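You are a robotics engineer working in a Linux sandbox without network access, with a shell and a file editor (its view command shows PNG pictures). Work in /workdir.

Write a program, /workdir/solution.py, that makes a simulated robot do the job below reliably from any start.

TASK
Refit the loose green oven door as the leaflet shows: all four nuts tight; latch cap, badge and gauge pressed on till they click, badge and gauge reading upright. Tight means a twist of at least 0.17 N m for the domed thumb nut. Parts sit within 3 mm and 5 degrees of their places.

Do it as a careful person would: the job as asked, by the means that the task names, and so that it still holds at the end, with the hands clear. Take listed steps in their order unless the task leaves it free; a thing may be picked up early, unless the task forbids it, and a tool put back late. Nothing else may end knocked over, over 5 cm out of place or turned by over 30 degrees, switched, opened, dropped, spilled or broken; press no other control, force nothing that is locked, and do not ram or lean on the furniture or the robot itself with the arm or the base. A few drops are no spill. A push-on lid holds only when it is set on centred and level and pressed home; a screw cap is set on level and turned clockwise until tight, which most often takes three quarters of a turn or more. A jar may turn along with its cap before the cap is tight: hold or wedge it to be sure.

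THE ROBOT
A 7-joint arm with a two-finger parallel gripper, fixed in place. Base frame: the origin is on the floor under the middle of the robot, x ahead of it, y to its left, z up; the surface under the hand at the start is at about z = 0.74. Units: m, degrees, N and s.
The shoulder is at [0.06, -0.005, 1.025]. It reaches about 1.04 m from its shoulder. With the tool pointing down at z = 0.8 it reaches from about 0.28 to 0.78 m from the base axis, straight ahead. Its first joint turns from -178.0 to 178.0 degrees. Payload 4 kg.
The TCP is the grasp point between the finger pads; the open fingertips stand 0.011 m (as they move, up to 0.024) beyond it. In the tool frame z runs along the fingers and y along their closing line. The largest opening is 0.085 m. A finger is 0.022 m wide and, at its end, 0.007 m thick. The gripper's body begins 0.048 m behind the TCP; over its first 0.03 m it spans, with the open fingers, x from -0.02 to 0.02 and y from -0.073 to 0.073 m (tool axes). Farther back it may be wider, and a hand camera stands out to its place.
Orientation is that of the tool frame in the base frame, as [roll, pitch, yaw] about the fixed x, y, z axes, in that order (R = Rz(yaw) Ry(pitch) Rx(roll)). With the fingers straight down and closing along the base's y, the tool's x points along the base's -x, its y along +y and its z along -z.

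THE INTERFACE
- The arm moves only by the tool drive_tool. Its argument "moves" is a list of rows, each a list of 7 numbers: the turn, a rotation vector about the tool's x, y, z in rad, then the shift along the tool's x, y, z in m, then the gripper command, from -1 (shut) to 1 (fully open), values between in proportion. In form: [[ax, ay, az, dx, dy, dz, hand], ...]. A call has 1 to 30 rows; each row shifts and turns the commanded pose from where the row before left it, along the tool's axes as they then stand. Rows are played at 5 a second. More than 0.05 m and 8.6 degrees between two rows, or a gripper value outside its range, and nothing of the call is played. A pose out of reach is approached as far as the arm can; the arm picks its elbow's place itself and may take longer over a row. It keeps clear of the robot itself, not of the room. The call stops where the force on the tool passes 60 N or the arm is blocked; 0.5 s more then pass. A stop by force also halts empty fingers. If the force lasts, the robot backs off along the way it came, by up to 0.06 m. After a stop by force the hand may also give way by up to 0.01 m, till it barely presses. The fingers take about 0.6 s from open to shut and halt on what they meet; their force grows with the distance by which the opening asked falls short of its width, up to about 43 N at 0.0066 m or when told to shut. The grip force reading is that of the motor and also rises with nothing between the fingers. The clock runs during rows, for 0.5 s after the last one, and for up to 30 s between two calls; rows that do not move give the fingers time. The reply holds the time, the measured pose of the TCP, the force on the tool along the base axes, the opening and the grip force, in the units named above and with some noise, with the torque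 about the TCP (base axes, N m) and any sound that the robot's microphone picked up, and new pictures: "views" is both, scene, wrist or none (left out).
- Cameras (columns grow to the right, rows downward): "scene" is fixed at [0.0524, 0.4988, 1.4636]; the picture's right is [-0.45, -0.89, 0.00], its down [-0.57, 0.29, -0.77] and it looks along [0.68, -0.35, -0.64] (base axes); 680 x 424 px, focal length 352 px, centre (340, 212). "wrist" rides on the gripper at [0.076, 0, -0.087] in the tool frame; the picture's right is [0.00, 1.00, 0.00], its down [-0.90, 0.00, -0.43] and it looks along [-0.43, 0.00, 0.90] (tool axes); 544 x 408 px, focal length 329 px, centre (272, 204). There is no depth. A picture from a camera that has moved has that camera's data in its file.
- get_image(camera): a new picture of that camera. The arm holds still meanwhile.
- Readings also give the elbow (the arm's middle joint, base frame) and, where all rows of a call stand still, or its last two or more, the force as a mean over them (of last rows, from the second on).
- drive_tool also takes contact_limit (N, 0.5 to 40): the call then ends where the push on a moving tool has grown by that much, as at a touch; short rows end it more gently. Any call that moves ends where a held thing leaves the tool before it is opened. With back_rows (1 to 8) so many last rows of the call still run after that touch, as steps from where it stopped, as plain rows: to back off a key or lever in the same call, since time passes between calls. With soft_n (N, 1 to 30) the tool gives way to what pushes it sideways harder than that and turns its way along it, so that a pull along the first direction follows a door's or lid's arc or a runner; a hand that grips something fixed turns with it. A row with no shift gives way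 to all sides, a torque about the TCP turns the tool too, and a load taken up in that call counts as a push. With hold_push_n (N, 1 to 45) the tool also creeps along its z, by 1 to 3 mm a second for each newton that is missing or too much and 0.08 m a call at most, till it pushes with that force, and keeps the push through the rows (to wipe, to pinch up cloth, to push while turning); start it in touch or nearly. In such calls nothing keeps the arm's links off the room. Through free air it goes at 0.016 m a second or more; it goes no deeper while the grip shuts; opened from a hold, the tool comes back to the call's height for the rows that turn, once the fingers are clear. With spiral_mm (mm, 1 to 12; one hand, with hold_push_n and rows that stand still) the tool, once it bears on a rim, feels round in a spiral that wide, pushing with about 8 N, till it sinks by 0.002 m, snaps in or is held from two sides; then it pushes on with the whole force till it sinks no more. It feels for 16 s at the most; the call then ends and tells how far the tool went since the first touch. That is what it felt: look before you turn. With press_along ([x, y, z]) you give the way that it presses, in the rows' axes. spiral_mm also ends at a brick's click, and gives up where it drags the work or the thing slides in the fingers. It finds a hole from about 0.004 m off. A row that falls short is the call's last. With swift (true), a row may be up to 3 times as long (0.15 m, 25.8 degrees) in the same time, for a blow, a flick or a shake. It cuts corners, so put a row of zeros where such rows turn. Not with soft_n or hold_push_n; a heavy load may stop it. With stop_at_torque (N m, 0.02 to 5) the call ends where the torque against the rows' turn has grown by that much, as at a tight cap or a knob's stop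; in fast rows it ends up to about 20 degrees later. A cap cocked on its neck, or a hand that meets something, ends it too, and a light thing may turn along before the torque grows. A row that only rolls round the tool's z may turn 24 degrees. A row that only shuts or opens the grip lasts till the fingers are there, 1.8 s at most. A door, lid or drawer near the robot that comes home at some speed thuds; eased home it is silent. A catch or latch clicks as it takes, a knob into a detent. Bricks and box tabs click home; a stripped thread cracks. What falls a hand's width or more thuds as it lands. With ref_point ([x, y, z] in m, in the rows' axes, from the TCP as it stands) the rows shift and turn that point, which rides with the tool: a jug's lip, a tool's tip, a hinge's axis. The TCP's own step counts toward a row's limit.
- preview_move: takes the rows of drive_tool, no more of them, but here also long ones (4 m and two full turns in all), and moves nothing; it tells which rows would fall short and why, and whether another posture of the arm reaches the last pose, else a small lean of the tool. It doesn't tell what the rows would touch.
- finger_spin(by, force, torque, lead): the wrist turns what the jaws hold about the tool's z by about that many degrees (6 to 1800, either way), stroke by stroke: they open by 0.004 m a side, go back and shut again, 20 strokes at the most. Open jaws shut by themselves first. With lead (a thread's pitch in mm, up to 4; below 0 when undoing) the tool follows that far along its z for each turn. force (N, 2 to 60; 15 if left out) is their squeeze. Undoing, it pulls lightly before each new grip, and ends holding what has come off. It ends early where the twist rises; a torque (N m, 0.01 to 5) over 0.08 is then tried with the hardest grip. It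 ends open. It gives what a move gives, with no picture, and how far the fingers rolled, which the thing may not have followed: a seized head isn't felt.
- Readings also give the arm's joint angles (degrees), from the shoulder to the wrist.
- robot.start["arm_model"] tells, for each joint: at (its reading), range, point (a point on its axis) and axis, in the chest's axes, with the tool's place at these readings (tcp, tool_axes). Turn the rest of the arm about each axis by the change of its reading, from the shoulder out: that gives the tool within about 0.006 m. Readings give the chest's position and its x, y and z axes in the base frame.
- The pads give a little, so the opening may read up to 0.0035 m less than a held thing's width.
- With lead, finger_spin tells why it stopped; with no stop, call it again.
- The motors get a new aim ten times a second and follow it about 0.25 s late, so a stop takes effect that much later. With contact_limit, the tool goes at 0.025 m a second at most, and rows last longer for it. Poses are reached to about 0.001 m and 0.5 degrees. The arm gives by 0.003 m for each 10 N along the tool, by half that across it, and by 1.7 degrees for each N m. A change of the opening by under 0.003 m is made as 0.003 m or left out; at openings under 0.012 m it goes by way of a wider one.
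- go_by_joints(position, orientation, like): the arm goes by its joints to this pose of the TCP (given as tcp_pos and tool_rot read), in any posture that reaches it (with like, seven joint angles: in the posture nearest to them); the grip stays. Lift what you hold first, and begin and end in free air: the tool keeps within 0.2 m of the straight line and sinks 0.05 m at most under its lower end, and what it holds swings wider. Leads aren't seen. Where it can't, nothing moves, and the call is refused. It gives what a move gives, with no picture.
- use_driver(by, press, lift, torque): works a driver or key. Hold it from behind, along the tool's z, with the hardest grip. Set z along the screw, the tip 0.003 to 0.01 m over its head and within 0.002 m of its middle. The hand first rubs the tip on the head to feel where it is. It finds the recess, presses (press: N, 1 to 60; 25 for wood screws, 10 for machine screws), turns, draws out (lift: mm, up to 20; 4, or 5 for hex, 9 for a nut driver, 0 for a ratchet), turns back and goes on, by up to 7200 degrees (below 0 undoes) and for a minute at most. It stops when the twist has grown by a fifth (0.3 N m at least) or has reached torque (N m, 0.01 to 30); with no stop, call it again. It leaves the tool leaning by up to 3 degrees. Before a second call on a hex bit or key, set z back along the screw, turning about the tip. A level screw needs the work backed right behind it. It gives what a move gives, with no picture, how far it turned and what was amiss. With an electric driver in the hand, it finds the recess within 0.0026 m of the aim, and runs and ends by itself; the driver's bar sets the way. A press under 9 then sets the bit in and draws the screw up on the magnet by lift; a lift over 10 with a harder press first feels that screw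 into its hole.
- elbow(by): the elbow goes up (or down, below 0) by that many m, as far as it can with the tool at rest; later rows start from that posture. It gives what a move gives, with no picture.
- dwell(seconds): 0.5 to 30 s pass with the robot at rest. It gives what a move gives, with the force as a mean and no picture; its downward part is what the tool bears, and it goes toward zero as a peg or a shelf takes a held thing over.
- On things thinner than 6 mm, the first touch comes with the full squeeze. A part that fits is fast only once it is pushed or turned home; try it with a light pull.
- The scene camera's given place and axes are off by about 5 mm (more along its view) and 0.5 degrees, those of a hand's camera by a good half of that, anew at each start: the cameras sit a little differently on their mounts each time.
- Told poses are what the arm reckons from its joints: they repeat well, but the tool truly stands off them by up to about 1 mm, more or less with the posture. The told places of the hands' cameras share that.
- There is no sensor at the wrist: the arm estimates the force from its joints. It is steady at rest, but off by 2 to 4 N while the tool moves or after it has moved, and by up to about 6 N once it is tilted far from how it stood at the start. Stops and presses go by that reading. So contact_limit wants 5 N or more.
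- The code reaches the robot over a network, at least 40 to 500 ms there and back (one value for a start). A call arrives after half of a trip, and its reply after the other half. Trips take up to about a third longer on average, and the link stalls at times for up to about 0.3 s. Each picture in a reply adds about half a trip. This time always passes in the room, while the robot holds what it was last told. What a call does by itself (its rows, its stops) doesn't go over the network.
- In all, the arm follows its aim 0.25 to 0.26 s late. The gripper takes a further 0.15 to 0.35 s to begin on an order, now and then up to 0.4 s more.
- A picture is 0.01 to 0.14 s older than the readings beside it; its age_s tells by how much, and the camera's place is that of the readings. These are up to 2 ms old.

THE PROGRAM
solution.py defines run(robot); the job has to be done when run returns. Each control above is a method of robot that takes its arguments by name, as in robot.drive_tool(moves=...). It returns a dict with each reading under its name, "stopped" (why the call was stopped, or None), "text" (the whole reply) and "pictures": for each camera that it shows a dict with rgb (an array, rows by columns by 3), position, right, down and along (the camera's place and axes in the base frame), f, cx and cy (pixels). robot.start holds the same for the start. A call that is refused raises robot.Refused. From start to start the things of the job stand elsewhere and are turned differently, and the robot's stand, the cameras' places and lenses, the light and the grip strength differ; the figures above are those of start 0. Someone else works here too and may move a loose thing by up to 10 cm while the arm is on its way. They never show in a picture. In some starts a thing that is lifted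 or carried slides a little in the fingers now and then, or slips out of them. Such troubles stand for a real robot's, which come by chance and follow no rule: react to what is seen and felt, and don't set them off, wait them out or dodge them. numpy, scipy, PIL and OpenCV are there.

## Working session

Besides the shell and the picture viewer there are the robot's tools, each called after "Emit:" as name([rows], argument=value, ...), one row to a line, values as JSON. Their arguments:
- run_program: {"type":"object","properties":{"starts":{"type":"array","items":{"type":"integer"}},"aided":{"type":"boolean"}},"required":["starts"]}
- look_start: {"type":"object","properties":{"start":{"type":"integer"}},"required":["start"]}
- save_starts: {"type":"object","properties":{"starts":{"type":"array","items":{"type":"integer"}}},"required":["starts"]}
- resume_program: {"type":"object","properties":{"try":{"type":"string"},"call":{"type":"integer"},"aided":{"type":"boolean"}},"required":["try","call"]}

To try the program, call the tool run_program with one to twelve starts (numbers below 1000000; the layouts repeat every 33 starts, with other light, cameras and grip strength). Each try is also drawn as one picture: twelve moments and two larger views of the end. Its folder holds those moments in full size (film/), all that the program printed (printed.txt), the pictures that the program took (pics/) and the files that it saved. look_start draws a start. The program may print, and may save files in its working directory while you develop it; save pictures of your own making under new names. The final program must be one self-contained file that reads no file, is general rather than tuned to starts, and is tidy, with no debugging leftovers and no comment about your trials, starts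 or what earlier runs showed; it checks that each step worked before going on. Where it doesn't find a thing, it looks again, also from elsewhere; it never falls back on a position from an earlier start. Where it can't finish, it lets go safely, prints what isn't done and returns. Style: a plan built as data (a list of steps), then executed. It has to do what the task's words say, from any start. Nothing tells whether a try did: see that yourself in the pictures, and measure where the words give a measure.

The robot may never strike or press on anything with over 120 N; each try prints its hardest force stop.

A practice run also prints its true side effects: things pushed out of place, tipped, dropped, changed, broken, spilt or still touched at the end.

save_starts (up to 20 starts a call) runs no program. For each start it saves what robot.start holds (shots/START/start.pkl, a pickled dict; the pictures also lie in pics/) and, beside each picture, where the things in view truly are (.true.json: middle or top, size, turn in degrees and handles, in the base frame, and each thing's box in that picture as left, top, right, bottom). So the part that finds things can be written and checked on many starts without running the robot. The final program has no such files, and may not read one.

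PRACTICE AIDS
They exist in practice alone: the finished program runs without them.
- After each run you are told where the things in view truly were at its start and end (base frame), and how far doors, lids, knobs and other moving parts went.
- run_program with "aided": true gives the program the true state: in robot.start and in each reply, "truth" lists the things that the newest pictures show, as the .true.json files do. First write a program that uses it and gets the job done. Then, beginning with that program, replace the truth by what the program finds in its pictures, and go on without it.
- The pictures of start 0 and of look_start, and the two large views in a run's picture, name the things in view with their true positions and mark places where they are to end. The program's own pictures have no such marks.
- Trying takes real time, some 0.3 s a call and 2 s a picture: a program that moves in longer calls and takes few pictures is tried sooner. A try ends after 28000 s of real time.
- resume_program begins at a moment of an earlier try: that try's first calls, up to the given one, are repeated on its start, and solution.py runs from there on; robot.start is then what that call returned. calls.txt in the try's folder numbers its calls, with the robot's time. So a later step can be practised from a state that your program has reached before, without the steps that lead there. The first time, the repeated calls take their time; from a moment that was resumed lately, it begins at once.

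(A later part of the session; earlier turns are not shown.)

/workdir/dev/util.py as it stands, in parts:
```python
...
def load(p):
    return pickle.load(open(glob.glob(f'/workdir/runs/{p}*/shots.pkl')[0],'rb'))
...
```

```bash
cd /workdir/runs; for d in 009_start8 009_start74; do ls -l --time-style=full-iso $d | cut -c30-; ls -l --time-style=full-iso $d/pics | sed -n '2p;$p' | cut -c30-; done; grep -v "^STOP" 009_start8/printed.txt | sed -e "s/stop stopped in row \([0-9]*\): the force.*/TOUCH/" -e "s/'size': \[[^]]*\], //g" -e "s/'name': //g" -e "s/ J \[[^]]*\]//" -e "s/stop  {}//"| cut -c1-300 | grep -v -e ^shut -e ^open
```

```text
3566 1970-01-01 00:00:00.000000000 +0000 calls.txt
4096 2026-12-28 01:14:54.637777369 +0000 film
6995 1970-01-01 00:00:00.000000000 +0000 film.png
4096 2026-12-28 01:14:19.831904585 +0000 pics
5259 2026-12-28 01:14:19.845778855 +0000 printed.txt
2522 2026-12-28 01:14:19.889778854 +0000 shots.pkl
8229 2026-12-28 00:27:31.171285059 +0000 solution.py
99 1970-01-01 00:00:00.000000000 +0000 000_scene.json
25 1970-01-01 00:00:00.000000000 +0000 189_wrist.png

3660 1970-01-01 00:00:00.000000000 +0000 calls.txt
4096 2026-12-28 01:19:26.261765765 +0000 film
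5985 1970-01-01 00:00:00.000000000 +0000 film.png
4096 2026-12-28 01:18:53.577937382 +0000 pics
4449 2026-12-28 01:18:53.605767160 +0000 printed.txt
1843 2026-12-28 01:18:53.653767158 +0000 shots.pkl
8229 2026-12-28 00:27:31.108626067 +0000 solution.py
96 1970-01-01 00:00:00.000000000 +0000 000_scene.json
04 1970-01-01 00:00:00.000000000 +0000 193_wrist.png
===== hinge strap [ 0.446 -0.245  0.74 ] 89.0
offset [-1.65107252 -0.68771356  0.        ]
hover t 28.9 p [0.5487, -0.0707, 0.8264] rot [-179.9, 0.1, 89.7] F [-0.7, -0.7, -2.0] M [0.15, -0.09, 0.2] w 0.0229 
set t 30.7 p [0.5486, -0.0704, 0.8217] rot [-179.9, 0.0, 90.2] F [-0.4, -1.0, -0.9] M [0.16, 0.03, 0.27] w 0.0229 TOUCH
above seat mm 21.73760047355288
spiral t 34.8 p [0.5503, -0.0694, 0.8004] rot [179.7, 0.1, 90.1] F [-0.2, 0.0, -0.9] M [0.04, 0.09, 0.34] w 0.0229 stop stopped in row 3: it sank and bears again, or is held from two sides; the commanded pose i {'the tool went since the first touch': [0.0015, 0.0009, -0.021], 'stopped in row 3': 'it
above seat mm 0.4376004735528946 lateral [ 0.3 -0.1]
[{'hinge strap', 'centre': [0.55, -0.084, 0.785], 'yaw': -90.0, 'tilt': 0, 'foot_top_z': [0.774, 0.796]}, {'loose oven door', 'centre': [0.475, 0.07, 0.78], 'yaw': -90.0, 'tilt': 0, 'foot_top_z': [0.74, 0.82]}]
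===== hinge strap [ 0.33  -0.236  0.74 ] -43.0
offset [ 0.9849819  -1.37347585  0.        ]
hover t 54.3 p [0.4006, -0.071, 0.8256] rot [-179.9, -0.4, -90.1] F [0.8, -0.3, -0.6] M [0.0, 0.14, 0.06] w 0.0229 
set t 56.0 p [0.401, -0.0708, 0.8211] rot [-179.9, -0.4, -90.2] F [0.8, -0.6, -0.2] M [0.09, 0.18, 0.18] w 0.0229 TOUCH
above seat mm 21.137600473552947
spiral t 61.4 p [0.4009, -0.0673, 0.8001] rot [179.8, -0.3, -89.8] F [-1.2, -0.8, -1.3] M [0.24, -0.21, 0.3] w 0.0229 stop stopped in row 3: it sank and bears again, or is held from two sides; the commanded pose i {'the tool went since the first touch': [-0.0005, 0.0034, -0.0208], 'stopped in row 3'
above seat mm 0.13760047355292765 lateral [0.9 2. ]
[{'hinge strap', 'centre': [0.401, -0.083, 0.785], 'yaw': -90.0, 'tilt': 0, 'foot_top_z': [0.774, 0.796]}, {'hinge strap', 'centre': [0.55, -0.084, 0.785], 'yaw': -90.0, 'tilt': 0, 'foot_top_z': [0.774, 0.796]}, {'loose oven door', 'centre': [0.475, 0.07, 0.78], 'yaw': -90.0, 'tilt': 0, 'foot_top_z'
===== domed thumb nut [ 0.31  -0.001  0.74 ] 146.0
offset [0.05820427 0.0651436  0.        ]
hover t 79.2 p [0.5507, -0.0651, 0.827] rot [-180.0, -0.2, 0.3] F [-0.3, 0.0, 0.2] M [-0.15, -0.03, 0.28] w 0.0239 
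set t 81.2 p [0.5501, -0.0651, 0.8178] rot [179.9, 0.1, -0.3] F [-1.4, -0.4, 1.3] M [0.07, -0.26, 0.35] w 0.0239 TOUCH
above seat mm 6.994699894797778
spin t 144.7 p [0.551, -0.0656, 0.8141] rot [179.7, 0.3, 149.4] F [-0.4, 0.6, 0.2] M [0.05, -0.13, 0.14] w 0.036 stop  {'fingers rolled': 930.0, 'strokes': 6}
above seat mm 3.294699894797852
t: 144.7
tcp_pos: [0.551, -0.0656, 0.8141]
tool_rot: [179.7, 0.3, 149.4]
force: [-0.4, 0.6, 0.2]
mean force: [-0.52, 0.51, 0.19]
ft_torque: [0.05, -0.13, 0.14]
grip_width: 0.036
grip_force: 0.1
joint angles: [23.8, 50.2, 54.2, 96.3, -47.1, 58.7, -163.8]
elbow: [0.3621, 0.1241, 1.2901]
chest position: [0.0001, -0.0001, 1.0248]
chest axes: [[1.0, 0.0, 0.0], [0.0, 1.0, 0.0], [0.0, 0.0, 1.0]]
fingers rolled: 930.0
strokes: 6
spin t 217.9 p [0.5504, -0.0648, 0.8108] rot [179.9, 0.3, 149.5] F [-0.9, -1.3, 0.3] M [0.18, -0.12, 0.23] w 0.036 stop  {'fingers rolled': 900.0, 'strokes': 6}
above seat mm -0.005300105202228622
t: 217.9
tcp_pos: [0.5504, -0.0648, 0.8108]
tool_rot: [179.9, 0.3, 149.5]
force: [-0.9, -1.3, 0.3]
mean force: [-0.96, -1.39, 0.32]
ft_torque: [0.18, -0.12, 0.23]
grip_width: 0.036
grip_force: 0.0
joint angles: [23.7, 50.3, 53.7, 96.5, -47.0, 58.1, -164.0]
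elbow: [0.3632, 0.1241, 1.2901]
chest position: [0.0001, -0.0001, 1.0248]
chest axes: [[1.0, 0.0, 0.0], [0.0, 1.0, 0.0], [0.0, 0.0, 1.0]]
fingers rolled: 900.0
strokes: 6
spin t 258.3 p [0.5502, -0.0651, 0.8104] rot [-179.4, 0.2, -135.0] F [0.4, -0.2, -0.2] M [0.09, -0.11, 0.17] w 0.0367 stop the twist at the wrist rose to the torque asked for {'fingers rolled': 322.0, 'strokes': 4}
above seat mm -0.40530010520218457
t: 258.3
tcp_pos: [0.5502, -0.0651, 0.8104]
tool_rot: [-179.4, 0.2, -135.0]
force: [0.4, -0.2, -0.2]
mean force: [0.3, -0.24, -0.23]
ft_torque: [0.09, -0.11, 0.17]
grip_width: 0.0367
grip_force: 0.1
joint angles: [14.2, 44.0, 35.3, 96.5, -31.8, 49.3, -100.5]
elbow: [0.3471, 0.066, 1.3249]
chest position: [0.0001, -0.0001, 1.0248]
chest axes: [[1.0, 0.0, 0.0], [0.0, 1.0, 0.0], [0.0, 0.0, 1.0]]
fingers rolled: 322.0
strokes: 4
stopped: the twist at the wrist rose to the torque asked for
[{'domed thumb nut', 'centre': [0.55, -0.065, 0.795], 'yaw': 130.0, 'tilt': 0, 'foot_top_z': [0.786, 0.804]}, {'loose oven door', 'centre': [0.475, 0.07, 0.78], 'yaw': -90.0, 'tilt': 0, 'foot_top_z': [0.74, 0.82]}]
===== latch bush [0.309 0.235 0.74 ] -160.0
offset [ 0.71831477 -0.77173295  0.        ]
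hover t 278.6 p [0.4154, 0.1648, 0.8293] rot [179.8, 0.0, 0.1] F [0.8, 0.4, 0.9] M [-0.05, 0.06, 0.23] w 0.022 
set t 281.9 p [0.4149, 0.1648, 0.8002] rot [-179.9, -0.3, -0.4] F [1.3, -1.2, 2.3] M [0.16, 0.28, 0.22] w 0.022 TOUCH
above seat mm 0.6852131923387322
[{'latch bush', 'centre': [0.415, 0.164, 0.778], 'yaw': 156.0, 'tilt': 0, 'foot_top_z': [0.774, 0.782]}, {'loose oven door', 'centre': [0.475, 0.07, 0.78], 'yaw': -90.0, 'tilt': 0, 'foot_top_z': [0.74, 0.82]}]
===== latch bar [0.536 0.359 0.74 ] -1.0
offset [ 1.174009  -1.8947419  0.       ]
hover t 300.1 p [0.4161, 0.175, 0.8292] rot [-179.9, 0.2, -90.0] F [1.1, -1.4, 0.0] M [0.23, 0.38, 0.3] w 0.014 
set t 302.0 p [0.416, 0.1755, 0.8239] rot [-179.9, 0.1, -90.0] F [0.9, -1.1, 1.4] M [0.03, 0.26, 0.41] w 0.014 TOUCH
above seat mm 16.126823287992735
spiral t 309.5 p [0.4161, 0.1788, 0.808] rot [-179.9, 0.2, -90.1] F [-0.7, -0.8, 2.2] M [0.26, -0.01, 0.31] w 0.014 stop stopped in row 3: it sank and bears again, or is held from two sides; the commanded pose i {'the tool went since the first touch': [0.0, 0.0034, -0.016], 'stopped in row 3': 'it s
above seat mm 0.22682328799282156 lateral [1.1 1.6]
[{'latch bar', 'centre': [0.416, 0.217, 0.799], 'yaw': -90.0, 'tilt': 0, 'foot_top_z': [0.782, 0.816]}, {'loose oven door', 'centre': [0.475, 0.07, 0.78], 'yaw': -90.0, 'tilt': 0, 'foot_top_z': [0.74, 0.82]}]
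===== latch cap [0.346 0.455 0.74 ] 2.0
offset [ 0.4867573  -0.10367173  0.        ]
hover t 329.5 p [0.4148, 0.1648, 0.8298] rot [-179.9, -0.1, 90.3] F [0.0, -1.0, 1.2] M [0.13, -0.11, 0.37] w 0.022 
set t 331.6 p [0.416, 0.1652, 0.818] rot [179.8, 0.2, 89.8] F [0.8, -1.1, 2.3] M [0.2, 0.1, 0.43] w 0.022 TOUCH
above seat mm 2.016111439951472
press 15 t 333.6 p [0.4162, 0.1657, 0.8178] rot [179.7, 0.2, 89.8] F [-1.8, -2.2, 15.1] M [0.21, 0.15, 0.42] w 0.022 
above seat mm 1.8161114399514942
press 30 t 335.6 p [0.4156, 0.1656, 0.8168] rot [179.7, 0.1, 89.9] F [-6.3, -3.4, 31.2] M [0.25, 0.38, 0.42] w 0.022 stop  {'heard': 'snap'}
above seat mm 0.8161114399514933
press 44 t 337.6 p [0.4157, 0.1665, 0.8055] rot [179.5, 0.2, 90.0] F [-8.5, -3.0, 35.4] M [0.14, 0.15, 0.51] w 0.0216 
above seat mm -10.483888560048484
[{'latch cap', 'centre': [0.415, 0.165, 0.798], 'yaw': 33.0, 'tilt': 0, 'foot_top_z': [0.79, 0.805]}, {'loose oven door', 'centre': [0.475, 0.07, 0.78], 'yaw': -90.0, 'tilt': 0, 'foot_top_z': [0.74, 0.82]}]
===== handle pillar [0.408 0.363 0.74 ] -59.0
offset [-0.52802789 -0.39540464  0.        ]
hover t 356.5 p [0.4993, 0.2413, 0.8589] rot [-179.8, 0.0, -0.1] F [-0.8, -1.0, 0.7] M [0.32, -0.14, 0.13] w 0.0193 
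set t 361.7 p [0.4997, 0.2419, 0.8064] rot [179.9, -0.3, 0.4] F [0.8, -1.7, 1.0] M [0.39, 0.13, 0.32] w 0.0193 TOUCH
above seat mm 0.3021090021782802
[{'handle pillar', 'centre': [0.5, 0.241, 0.787], 'yaw': -105.0, 'tilt': 0, 'foot_top_z': [0.774, 0.8]}, {'loose oven door', 'centre': [0.475, 0.07, 0.78], 'yaw': -90.0, 'tilt': 0, 'foot_top_z': [0.74, 0.82]}]
===== handle pillar [0.297 0.129 0.74 ] 177.0
offset [-0.16711767 -0.75211771  0.        ]
hover t 378.1 p [0.4988, 0.1417, 0.8587] rot [179.9, -0.1, 0.0] F [-0.1, -2.0, 1.0] M [0.41, 0.09, 0.36] w 0.0193 
set t 382.8 p [0.4999, 0.1421, 0.8057] rot [-179.7, 0.1, 0.0] F [0.1, -1.1, 5.9] M [0.1, 0.24, 0.38] w 0.0193 
above seat mm -0.39789099782175374
[{'handle pillar', 'centre': [0.5, 0.142, 0.787], 'yaw': 147.0, 'tilt': 0, 'foot_top_z': [0.774, 0.8]}, {'handle pillar', 'centre': [0.5, 0.241, 0.787], 'yaw': -105.0, 'tilt': 0, 'foot_top_z': [0.774, 0.8]}, {'loose oven door', 'centre': [0.475, 0.07, 0.78], 'yaw': -90.0, 'tilt': 0, 'foot_top_z': [0
===== handle bar [0.48  0.312 0.74 ] -10.0
offset [-1.08397435  1.00871074  0.        ]
hover t 401.1 p [0.499, 0.1915, 0.8511] rot [179.8, 0.0, -89.8] F [-0.2, -2.3, -1.5] M [0.46, 0.03, 0.29] w 0.02 
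set t 403.5 p [0.4999, 0.1917, 0.8366] rot [-179.7, -0.2, -89.9] F [0.6, 0.0, -1.9] M [0.22, 0.04, 0.12] w 0.02 TOUCH
above seat mm 10.47759667758217
[{'handle bar', 'centre': [0.5, 0.192, 0.805], 'yaw': -90.0, 'tilt': 0, 'foot_top_z': [0.8, 0.811]}, {'loose oven door', 'centre': [0.475, 0.07, 0.78], 'yaw': -90.0, 'tilt': 0, 'foot_top_z': [0.74, 0.82]}]
===== domed thumb nut [ 0.6   -0.162  0.74 ] 162.0
offset [-0.46077124  0.82805528  0.        ]
hover t 423.5 p [0.4988, 0.2423, 0.8519] rot [180.0, 0.1, -0.1] F [0.6, -0.1, -0.2] M [-0.04, 0.02, 0.18] w 0.0239 
set t 425.5 p [0.4996, 0.2424, 0.8437] rot [179.8, 0.0, -0.2] F [1.8, -1.8, -0.8] M [-0.19, 0.06, 0.14] w 0.0239 TOUCH
above seat mm 6.8946998947979
turn t 429.9 p [0.5015, 0.2429, 0.8426] rot [-180.0, 0.2, -137.6] F [1.4, -2.1, 5.1] M [-0.03, -0.13, 0.24] w 0.0239 
above seat mm 5.79469989479791
turn t 441.2 p [0.5, 0.2413, 0.8385] rot [180.0, 0.0, -137.7] F [1.9, -4.1, 0.3] M [0.16, 0.21, 0.12] w 0.0248 
above seat mm 1.6946998947979173 17.2
turn t 452.2 p [0.4999, 0.241, 0.8371] rot [179.9, 0.2, -137.9] F [2.8, -4.7, 1.2] M [0.28, 0.11, 0.11] w 0.0236 
above seat mm 0.29469989479784936 17.7
turn t 460.1 p [0.4999, 0.244, 0.8379] rot [-180.0, -0.2, 121.2] F [0.3, -0.6, 0.8] M [0.19, -0.15, 0.17] w 0.0248 stop stopped in row 2: the torque grew by the amount asked; the commanded pose is now the measu {'stopped in row 2': 'the torque grew by the amount asked; the commanded pose is now the 
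above seat mm 1.0946998947978723 16.4
spin t 521.0 p [0.5006, 0.2423, 0.8358] rot [-179.7, 0.2, -54.4] F [-0.4, -0.4, 1.1] M [0.05, 0.05, 0.08] w 0.0373 stop  {'fingers rolled': 716.0, 'strokes': 6}
[{'domed thumb nut', 'centre': [0.5, 0.242, 0.822], 'yaw': 166.0, 'tilt': 0, 'foot_top_z': [0.813, 0.831]}, {'domed thumb nut', 'centre': [0.55, -0.065, 0.795], 'yaw': 130.0, 'tilt': 0, 'foot_top_z': [0.786, 0.804]}, {'loose oven door', 'centre': [0.475, 0.07, 0.78], 'yaw': -90.0, 'tilt': 0, 'foot_t
===== heat gauge [0.329 0.375 0.74 ] 106.0
offset [-1.54911626 -0.64363448  0.        ]
hover t 544.9 p [0.5435, 0.0447, 0.8129] rot [-179.8, 0.0, -89.7] F [-0.2, -0.6, -1.0] M [0.16, -0.04, 0.08] w 0.0439 
set t 546.7 p [0.5435, 0.0445, 0.8079] rot [-179.9, -0.1, -90.1] F [0.2, -0.5, 1.0] M [0.17, -0.14, 0.16] w 0.0439 TOUCH
above seat mm 5.1893588370123185
spiral t 556.1 p [0.5465, 0.0462, 0.8047] rot [179.0, -0.5, -89.5] F [-1.1, -1.3, 0.1] M [0.19, -0.21, 0.2] w 0.0439 stop stopped in row 3: it sank and bears again, or is held from two sides; the commanded pose i {'the tool went since the first touch': [0.003, 0.0016, -0.0032], 'stopped in row 3': '
above seat mm 1.989358837012338 lateral [1.5 1.2]
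press 15 t 558.2 p [0.5467, 0.0465, 0.8043] rot [179.2, -0.5, -89.4] F [-5.8, -1.4, 15.0] M [0.05, -0.18, 0.23] w 0.0439 
above seat mm 1.5893588370123821
press 30 t 560.2 p [0.546, 0.0464, 0.8031] rot [179.3, -0.4, -89.5] F [-11.1, -2.0, 29.9] M [0.14, -0.03, 0.16] w 0.0439 stop  {'heard': 'snap'}
above seat mm 0.3893588370124032
press 44 t 562.2 p [0.546, 0.0464, 0.8019] rot [179.5, -0.3, -89.5] F [-14.2, -2.4, 44.3] M [0.26, 0.06, 0.1] w 0.0439 
above seat mm -0.8106411629876866
[{'heat gauge', 'centre': [0.545, 0.045, 0.783], 'yaw': -90.0, 'tilt': 0, 'foot_top_z': [0.774, 0.792]}, {'loose oven door', 'centre': [0.475, 0.07, 0.78], 'yaw': -90.0, 'tilt': 0, 'foot_top_z': [0.74, 0.82]}]
===== name badge [0.646 0.443 0.74 ] 159.0
offset [-1.10449964 -1.32813436  0.        ]
hover t 588.6 p [0.3904, 0.0441, 0.8157] rot [179.7, -0.3, 89.9] F [-0.4, -2.6, 15.1] M [0.38, 0.02, 0.33] w 0.0281 
set t 590.0 p [0.3902, 0.0441, 0.8157] rot [179.7, -0.1, 89.9] F [0.7, -1.8, 2.3] M [0.2, 0.08, 0.34] w 0.0281 TOUCH
above seat mm 16.11374280908508
spiral t 596.6 p [0.3914, 0.0423, 0.8156] rot [179.5, -0.2, 88.7] F [0.7, 0.1, 0.4] M [-0.04, 0.14, 0.23] w 0.0281 stop stopped in row 3: it sank and bears again, or is held from two sides; the commanded pose i {'the tool went since the first touch': [0.0011, -0.0015, -0.0001], 'stopped in row 3': '
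above seat mm 16.013742809085088 lateral [ 1.4 -2.7]
press 15 t 598.8 p [0.3915, 0.0425, 0.8151] rot [179.4, -0.2, 88.7] F [-2.1, 1.1, 15.8] M [-0.42, 0.29, 0.15] w 0.0281 
above seat mm 15.513742809085143
press 30 t 600.7 p [0.3917, 0.0425, 0.8147] rot [179.2, -0.3, 88.5] F [-5.3, 0.5, 29.9] M [0.04, 0.23, 0.14] w 0.0281 
above seat mm 15.113742809085077
press 44 t 602.8 p [0.3918, 0.0426, 0.8135] rot [179.2, -0.3, 88.4] F [-7.7, 0.8, 43.4] M [-0.2, 0.36, 0.07] w 0.0281 
above seat mm 13.913742809085097
[{'name badge', 'centre': [0.391, 0.043, 0.797], 'yaw': -92.0, 'tilt': 22, 'foot_top_z': [0.774, 0.821]}, {'loose oven door', 'centre': [0.463, -0.015, 0.78], 'yaw': -90.0, 'tilt': 0, 'foot_top_z': [0.74, 0.82]}]
```

```bash
cd /workdir/dev; tail -9 ../runs/009_start8/calls.txt | head -1; grep -n -A12 "^15[0] " ../runs/009_start8/calls.txt | head -3; sed -n '146,156p' ../runs/009_start8/calls.txt; grep -e "^spin" -e "^turn" -e "^press" -e "^=====" -e "^above" ../runs/009_start74/printed.txt | sed -e "s/ rot .* stop//" | cut -c1-150 | tail -62; python3 -c "
import pickle,numpy as np
for s in [0,1,2,3,8,9,20]:
    d=pickle.load(open(f'/workdir/shots/{s}/start.pkl','rb')); m=d['arm_model']
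    if s==0: print(m)
    print(s,d['chest position'],d['chest axes'])
"
```

```text
153 588.6 s drive_tool
150:150 579.8 s drive_tool
151-151 582.7 s drive_tool
152-152 587.0 s drive_tool
146 570.8 s drive_tool
147 574.1 s drive_tool
148 575.8 s drive_tool
149 577.7 s drive_tool
150 579.8 s drive_tool
151 582.7 s drive_tool
152 587.0 s drive_tool
153 588.6 s drive_tool
154 590.0 s drive_tool
155 596.6 s drive_tool
156 598.8 s drive_tool
===== domed thumb nut [ 0.31  -0.001  0.74 ] 146.0
above seat mm 6.894699894797789
spin t 129.7 p [0.5501, -0.0656, 0.8161]  {'fingers rolled': 930.0, 'strokes': 6}
above seat mm 5.294699894797854
spin t 200.2 p [0.55, -0.065, 0.814]  {'fingers rolled': 900.0, 'strokes': 6}
above seat mm 3.194699894797752
spin t 238.5 p [0.5498, -0.0647, 0.813] the twist at the wrist rose to the torque asked for {'fingers rolled': 321.0, 'strokes': 4}
above seat mm 2.194699894797751
===== latch bush [0.309 0.235 0.74 ] -160.0
above seat mm 0.18521319233867628
===== latch bar [0.536 0.359 0.74 ] -1.0
above seat mm 0.22682328799282156
===== latch cap [0.346 0.455 0.74 ] 2.0
above seat mm 7.7161114399515105
above seat mm 1.4161114399515382 lateral [-0.3  1.1]
press 15 t 306.8 p [0.4148, 0.1657, 0.8162]  {'heard': 'snap'}
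above seat mm 0.2161114399515593
press 30 t 308.6 p [0.4147, 0.1658, 0.816]  {}
above seat mm 0.016111439951470297
press 44 t 310.4 p [0.4149, 0.1668, 0.8053]  {}
above seat mm -10.683888560048462
===== handle pillar [0.408 0.363 0.74 ] -59.0
above seat mm 0.10210900217830221
===== handle pillar [0.297 0.129 0.74 ] 177.0
above seat mm -0.6978909978217207
===== handle bar [0.48  0.312 0.74 ] -10.0
above seat mm 0.6775966775821387
===== domed thumb nut [ 0.6   -0.162  0.74 ] 162.0
above seat mm 8.794699894797912
above seat mm 5.494699894797943 lateral [-2.000000e-01 -1.994932e-14]
turn t 401.0 p [0.5, 0.2419, 0.8418]  {}
above seat mm 4.994699894797887
turn t 411.6 p [0.4998, 0.2417, 0.8383]  {}
above seat mm 1.4946998947979393 16.1
turn t 421.8 p [0.4991, 0.2411, 0.837]  {}
above seat mm 0.19469989479786037 15.3
turn t 431.9 p [0.4999, 0.2418, 0.8358]  {}
above seat mm -1.0053001052021184 16.5
turn t 442.4 p [0.4994, 0.2414, 0.835]  {}
above seat mm -1.8053001052021413 16.5
turn t 453.4 p [0.4997, 0.2415, 0.8352]  {}
above seat mm -1.6053001052020524 16.4
turn t 463.8 p [0.5002, 0.2415, 0.8351]ped in row 7: the torque grew by the amount asked; the commanded pose is now the measu {'stopped in row 7': 'th
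above seat mm -1.7053001052021524 16.5
spin t 516.2 p [0.5, 0.2415, 0.8354] the twist at the wrist rose to the torque asked for {'fingers rolled': 543.0, 'strokes': 6}
===== heat gauge [0.329 0.375 0.74 ] 106.0
above seat mm 1.5893588370123821
press 15 t 540.1 p [0.5453, 0.0445, 0.804]  {}
above seat mm 1.2893588370124152
press 30 t 541.9 p [0.5447, 0.0447, 0.8031]  {'heard': 'snap'}
above seat mm 0.3893588370124032
press 44 t 543.7 p [0.545, 0.0446, 0.8008]  {}
above seat mm -1.9106411629876765
===== name badge [0.646 0.443 0.74 ] 159.0
above seat mm 14.113742809085075
above seat mm 9.31374280908505 lateral [-4.7  0.3]
press 15 t 587.3 p [0.3852, 0.0455, 0.8087]  {}
above seat mm 9.113742809085071
press 30 t 589.1 p [0.3855, 0.0465, 0.8032]  {}
above seat mm 3.6137428090851214
press 44 t 590.9 p [0.3854, 0.0462, 0.7977]  {}
above seat mm -1.886257190914939
{'at': [3.38, 28.9, 39.63, 81.05, -18.42, 76.59, -143.0], 'range': [[-175.0, 175.0], [-126.0, 126.0], [-175.0, 175.0], [2.0, 145.0], [-175.0, 175.0], [-117.0, 117.0], [-175.0, 175.0]], 'point': [[0.06, 0.0, -0.1284], [0.0603, -0.0054, 0.0], [0.1622, -0.0057, 0.1842], [0.2669, 0.0054, 0.3664], [0.4322, -0.1115, 0.3162], [0.5146, -0.1734, 0.2917], [0.5147, -0.1734, 0.1242]], 'axis': [[0.0, 0.0, 1.0], [-0.0589, 0.9983, 0.0], [-0.4824, -0.0285, -0.8755], [0.512, 0.8018, -0.3082], [-0.7771, 0.5852, 0.2315], [0.6014, 0.7989, -0.0009], [0.0002, 0.0009, 1.0]], 'slides': [False, False, False, False, False, False, False], 'tcp': [0.5146, -0.1735, -0.0178], 'tool_axes': [[-1.0, -0.0005, 0.0002], [-0.0005, 1.0, -0.0009], [-0.0002, -0.0009, -1.0]]}
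0 [-0.0001, -0.0002, 1.0249] [[1.0, 0.0, 0.0], [0.0, 1.0, 0.0], [0.0, 0.0, 1.0]]
1 [0.0001, 0.0002, 1.0247] [[1.0, 0.0, 0.0], [0.0, 1.0, 0.0], [0.0, 0.0, 1.0]]
2 [0.0, -0.0001, 1.0247] [[1.0, 0.0, 0.0], [0.0, 1.0, 0.0], [0.0, 0.0, 1.0]]
3 [-0.0001, -0.0, 1.0247] [[1.0, -0.0002, 0.0], [0.0002, 1.0, 0.0], [0.0, 0.0, 1.0]]
8 [0.0001, -0.0001, 1.0248] [[1.0, 0.0, 0.0], [0.0, 1.0, 0.0], [0.0, 0.0, 1.0]]
9 [-0.0001, 0.0, 1.025] [[1.0, -0.0002, 0.0], [0.0002, 1.0, 0.0], [0.0, 0.0, 1.0]]
20 [-0.0, -0.0, 1.0249] [[1.0, 0.0, 0.0], [0.0, 1.0, 0.0], [0.0, 0.0, 1.0]]
```

```bash
cd /workdir/dev; mkdir -p src; cat > src/a_geometry.py <<'EOF'
import cv2
import numpy as np
from dataclasses import dataclass, field
from scipy.spatial import ConvexHull
from scipy.spatial.transform import Rotation as Rot

MM = 1e-3
TABLE = 0.74
inv, norm = np.linalg.inv, np.linalg.norm


class Trouble(Exception):
    """A step did not work."""


# ---------------------------------------------------------------- geometry

def pose(p=(0, 0, 0), yaw=0.0):
    T = np.eye(4)
    c, s = np.cos(np.radians(yaw)), np.sin(np.radians(yaw))
    T[:2, :2], T[:3, 3] = [[c, -s], [s, c]], p
    return T


def screw(shift=(0, 0, 0), turn=(0, 0, 0)):
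    T = np.eye(4)
    T[:3, :3], T[:3, 3] = Rot.from_rotvec(turn).as_matrix(), shift
    return T


def apply(T, points):
    return np.asarray(points, float) @ T[:3, :3].T + T[:3, 3]


def raised(T, height):
    return pose((0, 0, height)) @ T


def wrap(angle):
    return (angle + 180.0) % 360.0 - 180.0


def heading(T):
    return np.degrees(np.arctan2(T[1, 0], T[0, 0]))


def turn_of(T):
    return Rot.from_matrix(T[:3, :3]).as_rotvec()


def downward(p, yaw, lean=0.0):
    """Tool pose with the fingers down and the camera towards yaw; lean swings the fingers that way."""
    return pose(p, yaw) @ screw(turn=(0, -np.radians(lean), 0)) @ np.diag([1.0, -1.0, -1.0, 1.0])


def tilt_and_yaw(T):
    axis = np.cross((0, 0, -1.0), T[:3, 2])
    tilt = axis / max(norm(axis), 1e-9) * np.arctan2(norm(axis), -T[2, 2])
    return tilt, heading(screw(turn=-tilt) @ T)


EOF
cat > src/b_arm.py <<'EOF'
# ---------------------------------------------------------------- the arm

SHOULDER = np.array([0.06, 0.0, 1.025])
UPPER_ARM, FOREARM, HAND = 0.421, 0.314, 0.310
NEAREST, FARTHEST, WRIST_BEND = 0.26, 0.722, 112.0
OPEN = 85 * MM
CAMERA_AT, CAMERA_AXIS = np.array([0.076, 0, -0.086]), np.array([-0.43, 0, 0.903])


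def wrist_of(T):
    """The wrist's centre, from the shoulder."""
    return T[:3, 3] - HAND * T[:3, 2] - SHOULDER


def bearing(T):
    x, y, _ = wrist_of(T)
    return np.degrees(np.arctan2(y, x))


def winding(T):
    """About how far the last joint is turned from its middle."""
    return wrap(tilt_and_yaw(T)[1] - bearing(T))


def stretch(T):
    """+1 where a pose is too far for the arm, -1 where it is too near, else 0."""
    w = wrist_of(T)
    d = norm(w)
    if not NEAREST < d < FARTHEST:
        return 1 if d > NEAREST else -1
    slope = np.arcsin(w[2] / d) - np.arccos((FOREARM ** 2 + d ** 2 - UPPER_ARM ** 2) / (2 * FOREARM * d))
    forearm = np.r_[np.cos(slope) * w[:2] / norm(w[:2]), np.sin(slope)]
    return int(forearm @ T[:3, 2] < np.cos(np.radians(WRIST_BEND)))


def within_reach(T):
    """The pose, shifted towards or away from the robot as far as the arm needs."""
    T = T.copy()
    outward = wrist_of(T)[:2] / norm(wrist_of(T)[:2])
    for _ in range(150):
        if not stretch(T):
            break
        T[:2, 3] -= stretch(T) * 2 * MM * outward
    return T


def vantage(target, yaw, lean, distance):
    """A tool pose whose camera looks at target, swung about it where the arm needs that."""
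    T = pose(target) @ downward((0, 0, 0), yaw, lean) @ pose(-CAMERA_AXIS * distance - CAMERA_AT)
    for _ in range(25):
        if not stretch(T):
            break
        across = np.cross(wrist_of(T), (0, 0, 1.0))
        swing = screw(turn=across / norm(across) * np.radians(2) * stretch(T))
        T = pose(target) @ swing @ pose(-np.asarray(target)) @ T
    return within_reach(T)


class Arm:
    """Turns goals into rows and keeps track of the pose that the robot was told."""

    def __init__(self, robot):
        self.robot, self.opening = robot, OPEN
        self.note(robot.start)

    def note(self, reply, aim=None):
        self.reply = reply
        self.at = screw(reply['tcp_pos'], Rot.from_euler('xyz', reply['tool_rot'], degrees=True).as_rotvec())
        miss = None if aim is None or reply['stopped'] else inv(aim) @ self.at
        if miss is None or norm(miss[:3, 3]) > 2.5 * MM or norm(turn_of(miss)) > np.radians(1.5):
            self.aim, self.landings = self.at, 1
        else:
            self.landings = min(self.landings + 1, 6)
            self.aim = aim @ screw(miss[:3, 3] / self.landings, turn_of(miss) / self.landings)
        return reply

    @property
    def width(self):
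        return self.reply['grip_width']

    def play(self, path, **options):
        """Drives through a list of poses; options hold for the last call."""
        while True:
            now, path = path[:30], path[30:]
            steps = [inv(a) @ b for a, b in zip([self.aim] + now, now)]
            rows = [[*map(float, turn_of(s)), *map(float, s[:3, 3]), float(2 * self.opening / OPEN - 1)]
                    for s in steps]
            reply = self.note(self.robot.drive_tool(moves=rows, **({} if path else options)), now[-1])
            if not path or reply['stopped']:
                return reply

    def route(self, goals, step):
        path, wound = [self.aim], self.reply['joint angles'][6]
        yaw = bearing(self.aim) + wound + wrap(winding(self.aim) - wound)
        for goal in goals:
            start = path[-1]
            a = np.r_[start[:3, 3], tilt_and_yaw(start)[0], yaw]
            yaw = bearing(goal) + winding(goal)
            b = np.r_[goal[:3, 3], tilt_and_yaw(goal)[0], yaw]
            turn = np.hypot(b[6] - a[6], np.degrees(norm(b[3:6] - a[3:6])))
            n = int(np.ceil(max(norm(b[:3] - a[:3]) / step, turn / 8.2, 1)))
            while True:
                leg = [within_reach(screw(q[:3], q[3:6]) @ downward((0, 0, 0), q[6]))
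                       for q in np.linspace(a, b, n + 1)[1:-1]] + [goal]
                steps = [inv(p) @ q for p, q in zip([start] + leg, leg)]
                if all(norm(s[:3, 3]) < 0.049 and norm(turn_of(s)) < np.radians(8.5) for s in steps):
                    break
                if n > 150:
                    raise Trouble('the arm finds no way there')
                n += 1
            path += leg
        return path[1:]

    def go(self, *goals, step=0.047, rest=0, **options):
        """Moves in free air; makes sure of getting there."""
        for _ in range(3):
            reply = self.play(self.route(goals, step) + [goals[-1]] * rest, **options)
            if reply['stopped']:
                raise Trouble('the arm was stopped on its way: ' + reply['stopped'])
            miss = inv(goals[-1]) @ self.at
            if norm(miss[:3, 3]) < 3 * MM and norm(turn_of(miss)) < np.radians(2):
                return reply
            goals = goals[-1:]
        raise Trouble('the arm falls short of a pose')

    def unwind(self, goal):
        """Goes by the joints to the goal, in the plain elbow-up posture."""
        angles = Rot.from_matrix(goal[:3, :3]).as_euler('xyz', degrees=True)
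        self.note(self.robot.go_by_joints(position=goal[:3, 3].tolist(), orientation=angles.tolist(),
                                          like=[float(bearing(goal)), 15, 0, 85, 0, 80, float(winding(goal))]))


EOF
cat > collect.py <<'EOF'
import time, pickle
def find_door(pics):
    cell=0.008
    xs=np.arange(-0.4,1.1,cell); ys=np.arange(-1.0,1.0,cell)
    X,Y=np.meshgrid(xs,ys); P=np.dstack([X,Y,np.full_like(X,0.77)])
    num=np.zeros(X.shape,np.float32); den=num.copy()
    for p in pics:
        im=cv2.GaussianBlur(p['rgb'].astype(np.float32),(0,0),1.2)+8
        g=np.log(im[...,1]/im[...,0]); 
        lum=im.mean(2); ref=np.median(g[lum>np.median(lum)])
        g=np.clip((g-ref-0.03)/0.12,0,1).astype(np.float32)
        A=np.array([p['right'],p['down'],p['along']]); q=(P-p['position'])@A.T; z=np.maximum(q[...,2],1e-3)
        uv=np.stack([p['f']*q[...,0]/z+p['cx']-.5,p['f']*q[...,1]/z+p['cy']-.5],-1).astype(np.float32)
        num+=cv2.remap(g,uv,None,cv2.INTER_LINEAR); den+=cv2.remap(np.ones_like(g),uv,None,cv2.INTER_LINEAR)
    G=np.where(den>0.5,num/np.maximum(den,.5),0.3).astype(np.float32)
    k=np.arange(-36,37)*cell; U,V=np.meshgrid(k,k); best=(-1,)
    for yaw in range(0,180,3):
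        c,s=np.cos(np.radians(yaw)),np.sin(np.radians(yaw))
        d=np.maximum(abs(U*c+V*s)-0.195,abs(-U*s+V*c)-0.135)
        a=(d<0).astype(np.float32); b=((d>0)&(d<0.03)).astype(np.float32)
        R=cv2.filter2D(G,-1,a/a.sum()-0.6*b/b.sum())
        i=np.unravel_index(R.argmax(),R.shape)
        if R[i]>best[0]: best=(R[i],X[i],Y[i],yaw-180)
    return best
SURVEY=[(0,-90,0,18,400),(-300,170,45,18,340),(-320,30,80,18,350),(-270,-110,110,18,340),(-100,-40,110,15,240),(-60,-110,40,15,250),
        (70,20,-30,15,240),(100,-100,-110,15,240),(270,-110,-110,18,340),(320,30,-80,18,350),(300,170,-45,18,340)]
def run(robot):
    t0=time.time(); arm=Arm(robot); shots=[{k:v for k,v in robot.start.items()}]
    s,x,y,yaw=find_door([robot.start['pictures']['scene']])
    door=pose((x,y,TABLE),yaw)
    if door[:2,1]@(door[:2,3]-SHOULDER[:2])<0: door=door@pose(yaw=180)
    print('door',s,x,y,heading(door),time.time()-t0)
    try:
        for i,(u,v,yaw,lean,d) in enumerate(SURVEY):
            T=vantage(apply(door,(u*MM,v*MM,0.02)),heading(door)+90+yaw,lean,d*MM)
            if i==0:
                arm.unwind(T); print('unwind',arm.reply['t'],round(time.time()-t0,1),arm.reply['stopped'])
            r=arm.go(T,rest=1,views='wrist'); shots.append(r)
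            print(i,r['t'],round(time.time()-t0,1),np.round(T[:3,3],2),round(winding(T)),[round(j) for j in r['joint angles']],np.round((arm.at-T)[:3,3]*1000,1))
    finally:
        pickle.dump(shots,open('shots.pkl','wb'))
EOF
cat src/a_geometry.py src/b_arm.py collect.py > ../solution.py; cd ..; python3 - <<'EOF'
import pickle,numpy as np
exec(open('solution.py').read())
doors=pickle.load(open('dev/doors.pkl','rb'))
for s in range(33):
    _,x,y,yaw=doors[s]; door=pose((x,y,TABLE),yaw)
    if door[:2,1]@(door[:2,3]-SHOULDER[:2])<0: door=door@pose(yaw=180)
    Ts=[vantage(apply(door,(u*MM,v*MM,0.02)),heading(door)+90+yw,lean,d*MM) for u,v,yw,lean,d in SURVEY]
    print(s,round(x,2),round(y,2),round(heading(door)),'wind',[round(winding(T)) for T in Ts],'tilt',[round(np.degrees(norm(tilt_and_yaw(T)[0]))) for T in Ts],'minz',round(min(T[2,3] for T in Ts),2))
EOF
```

```text
0 0.62 0.03 -87 wind [0, 26, 58, 89, 108, 39, -27, -108, -90, -59, -26] tilt [18, 22, 18, 18, 15, 15, 15, 15, 18, 18, 22] minz 0.89
1 0.46 -0.03 -90 wind [8, 23, 55, 86, 112, 47, -21, -102, -77, -48, -17] tilt [18, 18, 18, 18, 15, 15, 15, 15, 18, 18, 18] minz 0.89
2 0.46 0.08 -90 wind [-20, 13, 43, 71, 96, 19, -39, -121, -93, -60, -28] tilt [18, 18, 18, 18, 15, 15, 15, 15, 18, 18, 18] minz 0.89
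3 0.41 0.34 -45 wind [2, 24, 56, 87, 109, 41, -25, -106, -85, -55, -23] tilt [18, 18, 18, 18, 15, 15, 15, 15, 18, 18, 18] minz 0.89
4 0.58 -0.02 -90 wind [4, 26, 59, 91, 111, 43, -24, -105, -85, -55, -23] tilt [18, 18, 18, 18, 15, 15, 15, 15, 18, 18, 18] minz 0.89
5 0.42 0.39 -45 wind [-3, 24, 56, 87, 106, 36, -29, -110, -91, -59, -27] tilt [18, 20, 18, 18, 15, 15, 15, 15, 18, 18, 18] minz 0.89
6 0.39 0.35 -45 wind [-3, 22, 54, 85, 106, 36, -28, -110, -88, -57, -25] tilt [18, 18, 18, 18, 15, 15, 15, 15, 18, 18, 18] minz 0.89
7 0.42 -0.02 -90 wind [5, 20, 50, 80, 110, 43, -22, -103, -75, -47, -17] tilt [18, 18, 18, 18, 15, 14, 15, 15, 18, 18, 18] minz 0.89
8 0.47 0.06 -90 wind [-15, 15, 46, 74, 99, 24, -36, -118, -91, -59, -27] tilt [18, 18, 18, 18, 15, 15, 15, 15, 18, 18, 18] minz 0.89
9 0.46 0.35 -45 wind [5, 27, 60, 92, 112, 44, -23, -104, -85, -55, -23] tilt [18, 18, 18, 18, 15, 15, 15, 15, 18, 18, 20] minz 0.89
10 0.42 -0.09 -90 wind [26, 28, 60, 93, 121, 64, -10, -90, -67, -40, -11] tilt [18, 18, 18, 18, 15, 15, 15, 15, 18, 18, 18] minz 0.89
11 0.39 0.42 -45 wind [-10, 20, 52, 82, 101, 29, -35, -116, -96, -64, -30] tilt [18, 22, 18, 18, 15, 15, 15, 15, 18, 18, 18] minz 0.89
12 0.47 -0.07 -90 wind [17, 28, 60, 92, 118, 56, -15, -95, -73, -45, -14] tilt [18, 18, 18, 18, 15, 15, 15, 15, 18, 18, 18] minz 0.89
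13 0.42 0.39 -45 wind [-3, 24, 56, 87, 106, 36, -29, -110, -91, -59, -27] tilt [18, 20, 18, 18, 15, 15, 15, 15, 18, 18, 18] minz 0.89
14 0.47 0.07 -90 wind [-17, 14, 45, 73, 97, 22, -37, -119, -92, -60, -28] tilt [18, 18, 18, 18, 15, 15, 15, 15, 18, 18, 18] minz 0.89
15 0.42 -0.1 -90 wind [31, 29, 62, 95, 124, 69, -7, -87, -65, -38, -9] tilt [18, 18, 18, 18, 15, 15, 15, 15, 18, 18, 18] minz 0.89
16 0.5 0.13 -90 wind [-26, 12, 42, 70, 91, 14, -45, -126, -102, -68, -34] tilt [18, 18, 18, 18, 15, 15, 15, 15, 18, 18, 18] minz 0.89
17 0.5 0.08 -90 wind [-17, 15, 46, 75, 97, 22, -38, -119, -95, -62, -30] tilt [18, 18, 18, 18, 15, 15, 15, 15, 18, 18, 18] minz 0.89
18 0.46 0.32 -45 wind [10, 29, 62, 95, 115, 49, -19, -100, -81, -52, -20] tilt [18, 18, 18, 18, 15, 15, 15, 15, 18, 18, 20] minz 0.89
19 0.46 0.07 -90 wind [-18, 14, 45, 73, 97, 21, -38, -119, -92, -60, -28] tilt [18, 18, 18, 18, 15, 15, 15, 15, 18, 18, 18] minz 0.89
20 0.48 -0.08 -90 wind [18, 29, 61, 94, 119, 57, -14, -94, -73, -45, -14] tilt [18, 18, 18, 18, 15, 15, 15, 15, 18, 18, 18] minz 0.89
21 0.48 0.06 -90 wind [-15, 15, 46, 75, 99, 24, -36, -118, -92, -60, -27] tilt [18, 18, 18, 18, 15, 15, 15, 15, 18, 18, 18] minz 0.89
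22 0.42 0.02 -90 wind [-5, 17, 47, 75, 104, 33, -28, -110, -80, -50, -20] tilt [18, 18, 18, 18, 15, 13, 15, 15, 18, 18, 18] minz 0.89
23 0.46 0.42 -45 wind [-3, 25, 58, 88, 106, 37, -29, -110, -92, -61, -28] tilt [18, 24, 18, 18, 15, 15, 15, 15, 18, 18, 23] minz 0.89
24 0.48 0.02 -90 wind [-6, 19, 50, 79, 104, 33, -30, -111, -86, -55, -23] tilt [18, 18, 18, 18, 15, 15, 15, 15, 18, 18, 18] minz 0.89
25 0.43 0.38 -45 wind [-1, 24, 57, 88, 107, 38, -28, -109, -90, -58, -26] tilt [18, 20, 18, 18, 15, 15, 15, 15, 18, 18, 20] minz 0.89
26 0.47 -0.04 -90 wind [10, 25, 56, 88, 113, 48, -19, -100, -77, -48, -17] tilt [18, 18, 18, 18, 15, 15, 15, 15, 18, 18, 18] minz 0.89
27 0.39 0.42 -45 wind [-10, 20, 52, 82, 102, 30, -34, -115, -95, -63, -30] tilt [18, 22, 18, 18, 15, 15, 15, 15, 18, 18, 18] minz 0.89
28 0.33 0.43 -45 wind [-20, 15, 46, 75, 95, 19, -42, -123, -101, -68, -34] tilt [18, 20, 18, 18, 15, 15, 15, 15, 18, 18, 18] minz 0.89
29 0.38 0.35 -45 wind [-4, 22, 53, 84, 105, 35, -29, -110, -88, -57, -25] tilt [18, 18, 18, 18, 15, 15, 15, 15, 18, 18, 18] minz 0.89
30 0.41 -0.02 -90 wind [5, 19, 50, 79, 110, 43, -22, -103, -74, -46, -16] tilt [18, 18, 18, 18, 15, 12, 15, 15, 18, 18, 18] minz 0.89
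31 0.46 -0.03 -90 wind [8, 23, 55, 86, 112, 47, -21, -102, -77, -48, -17] tilt [18, 18, 18, 18, 15, 15, 15, 15, 18, 18, 18] minz 0.89
32 0.31 0.46 -45 wind [-24, 13, 44, 73, 92, 15, -45, -126, -105, -71, -37] tilt [18, 22, 18, 18, 15, 15, 15, 15, 18, 18, 18] minz 0.89
```

```bash
(for i in $(seq 1 40); do sleep 15; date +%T; top -b -n1 | sed -n '1p;8,12p' | cut -c1-90; done > /workdir/tmp/load.txt 2>&1 &) ; echo started
```

```text
started
```

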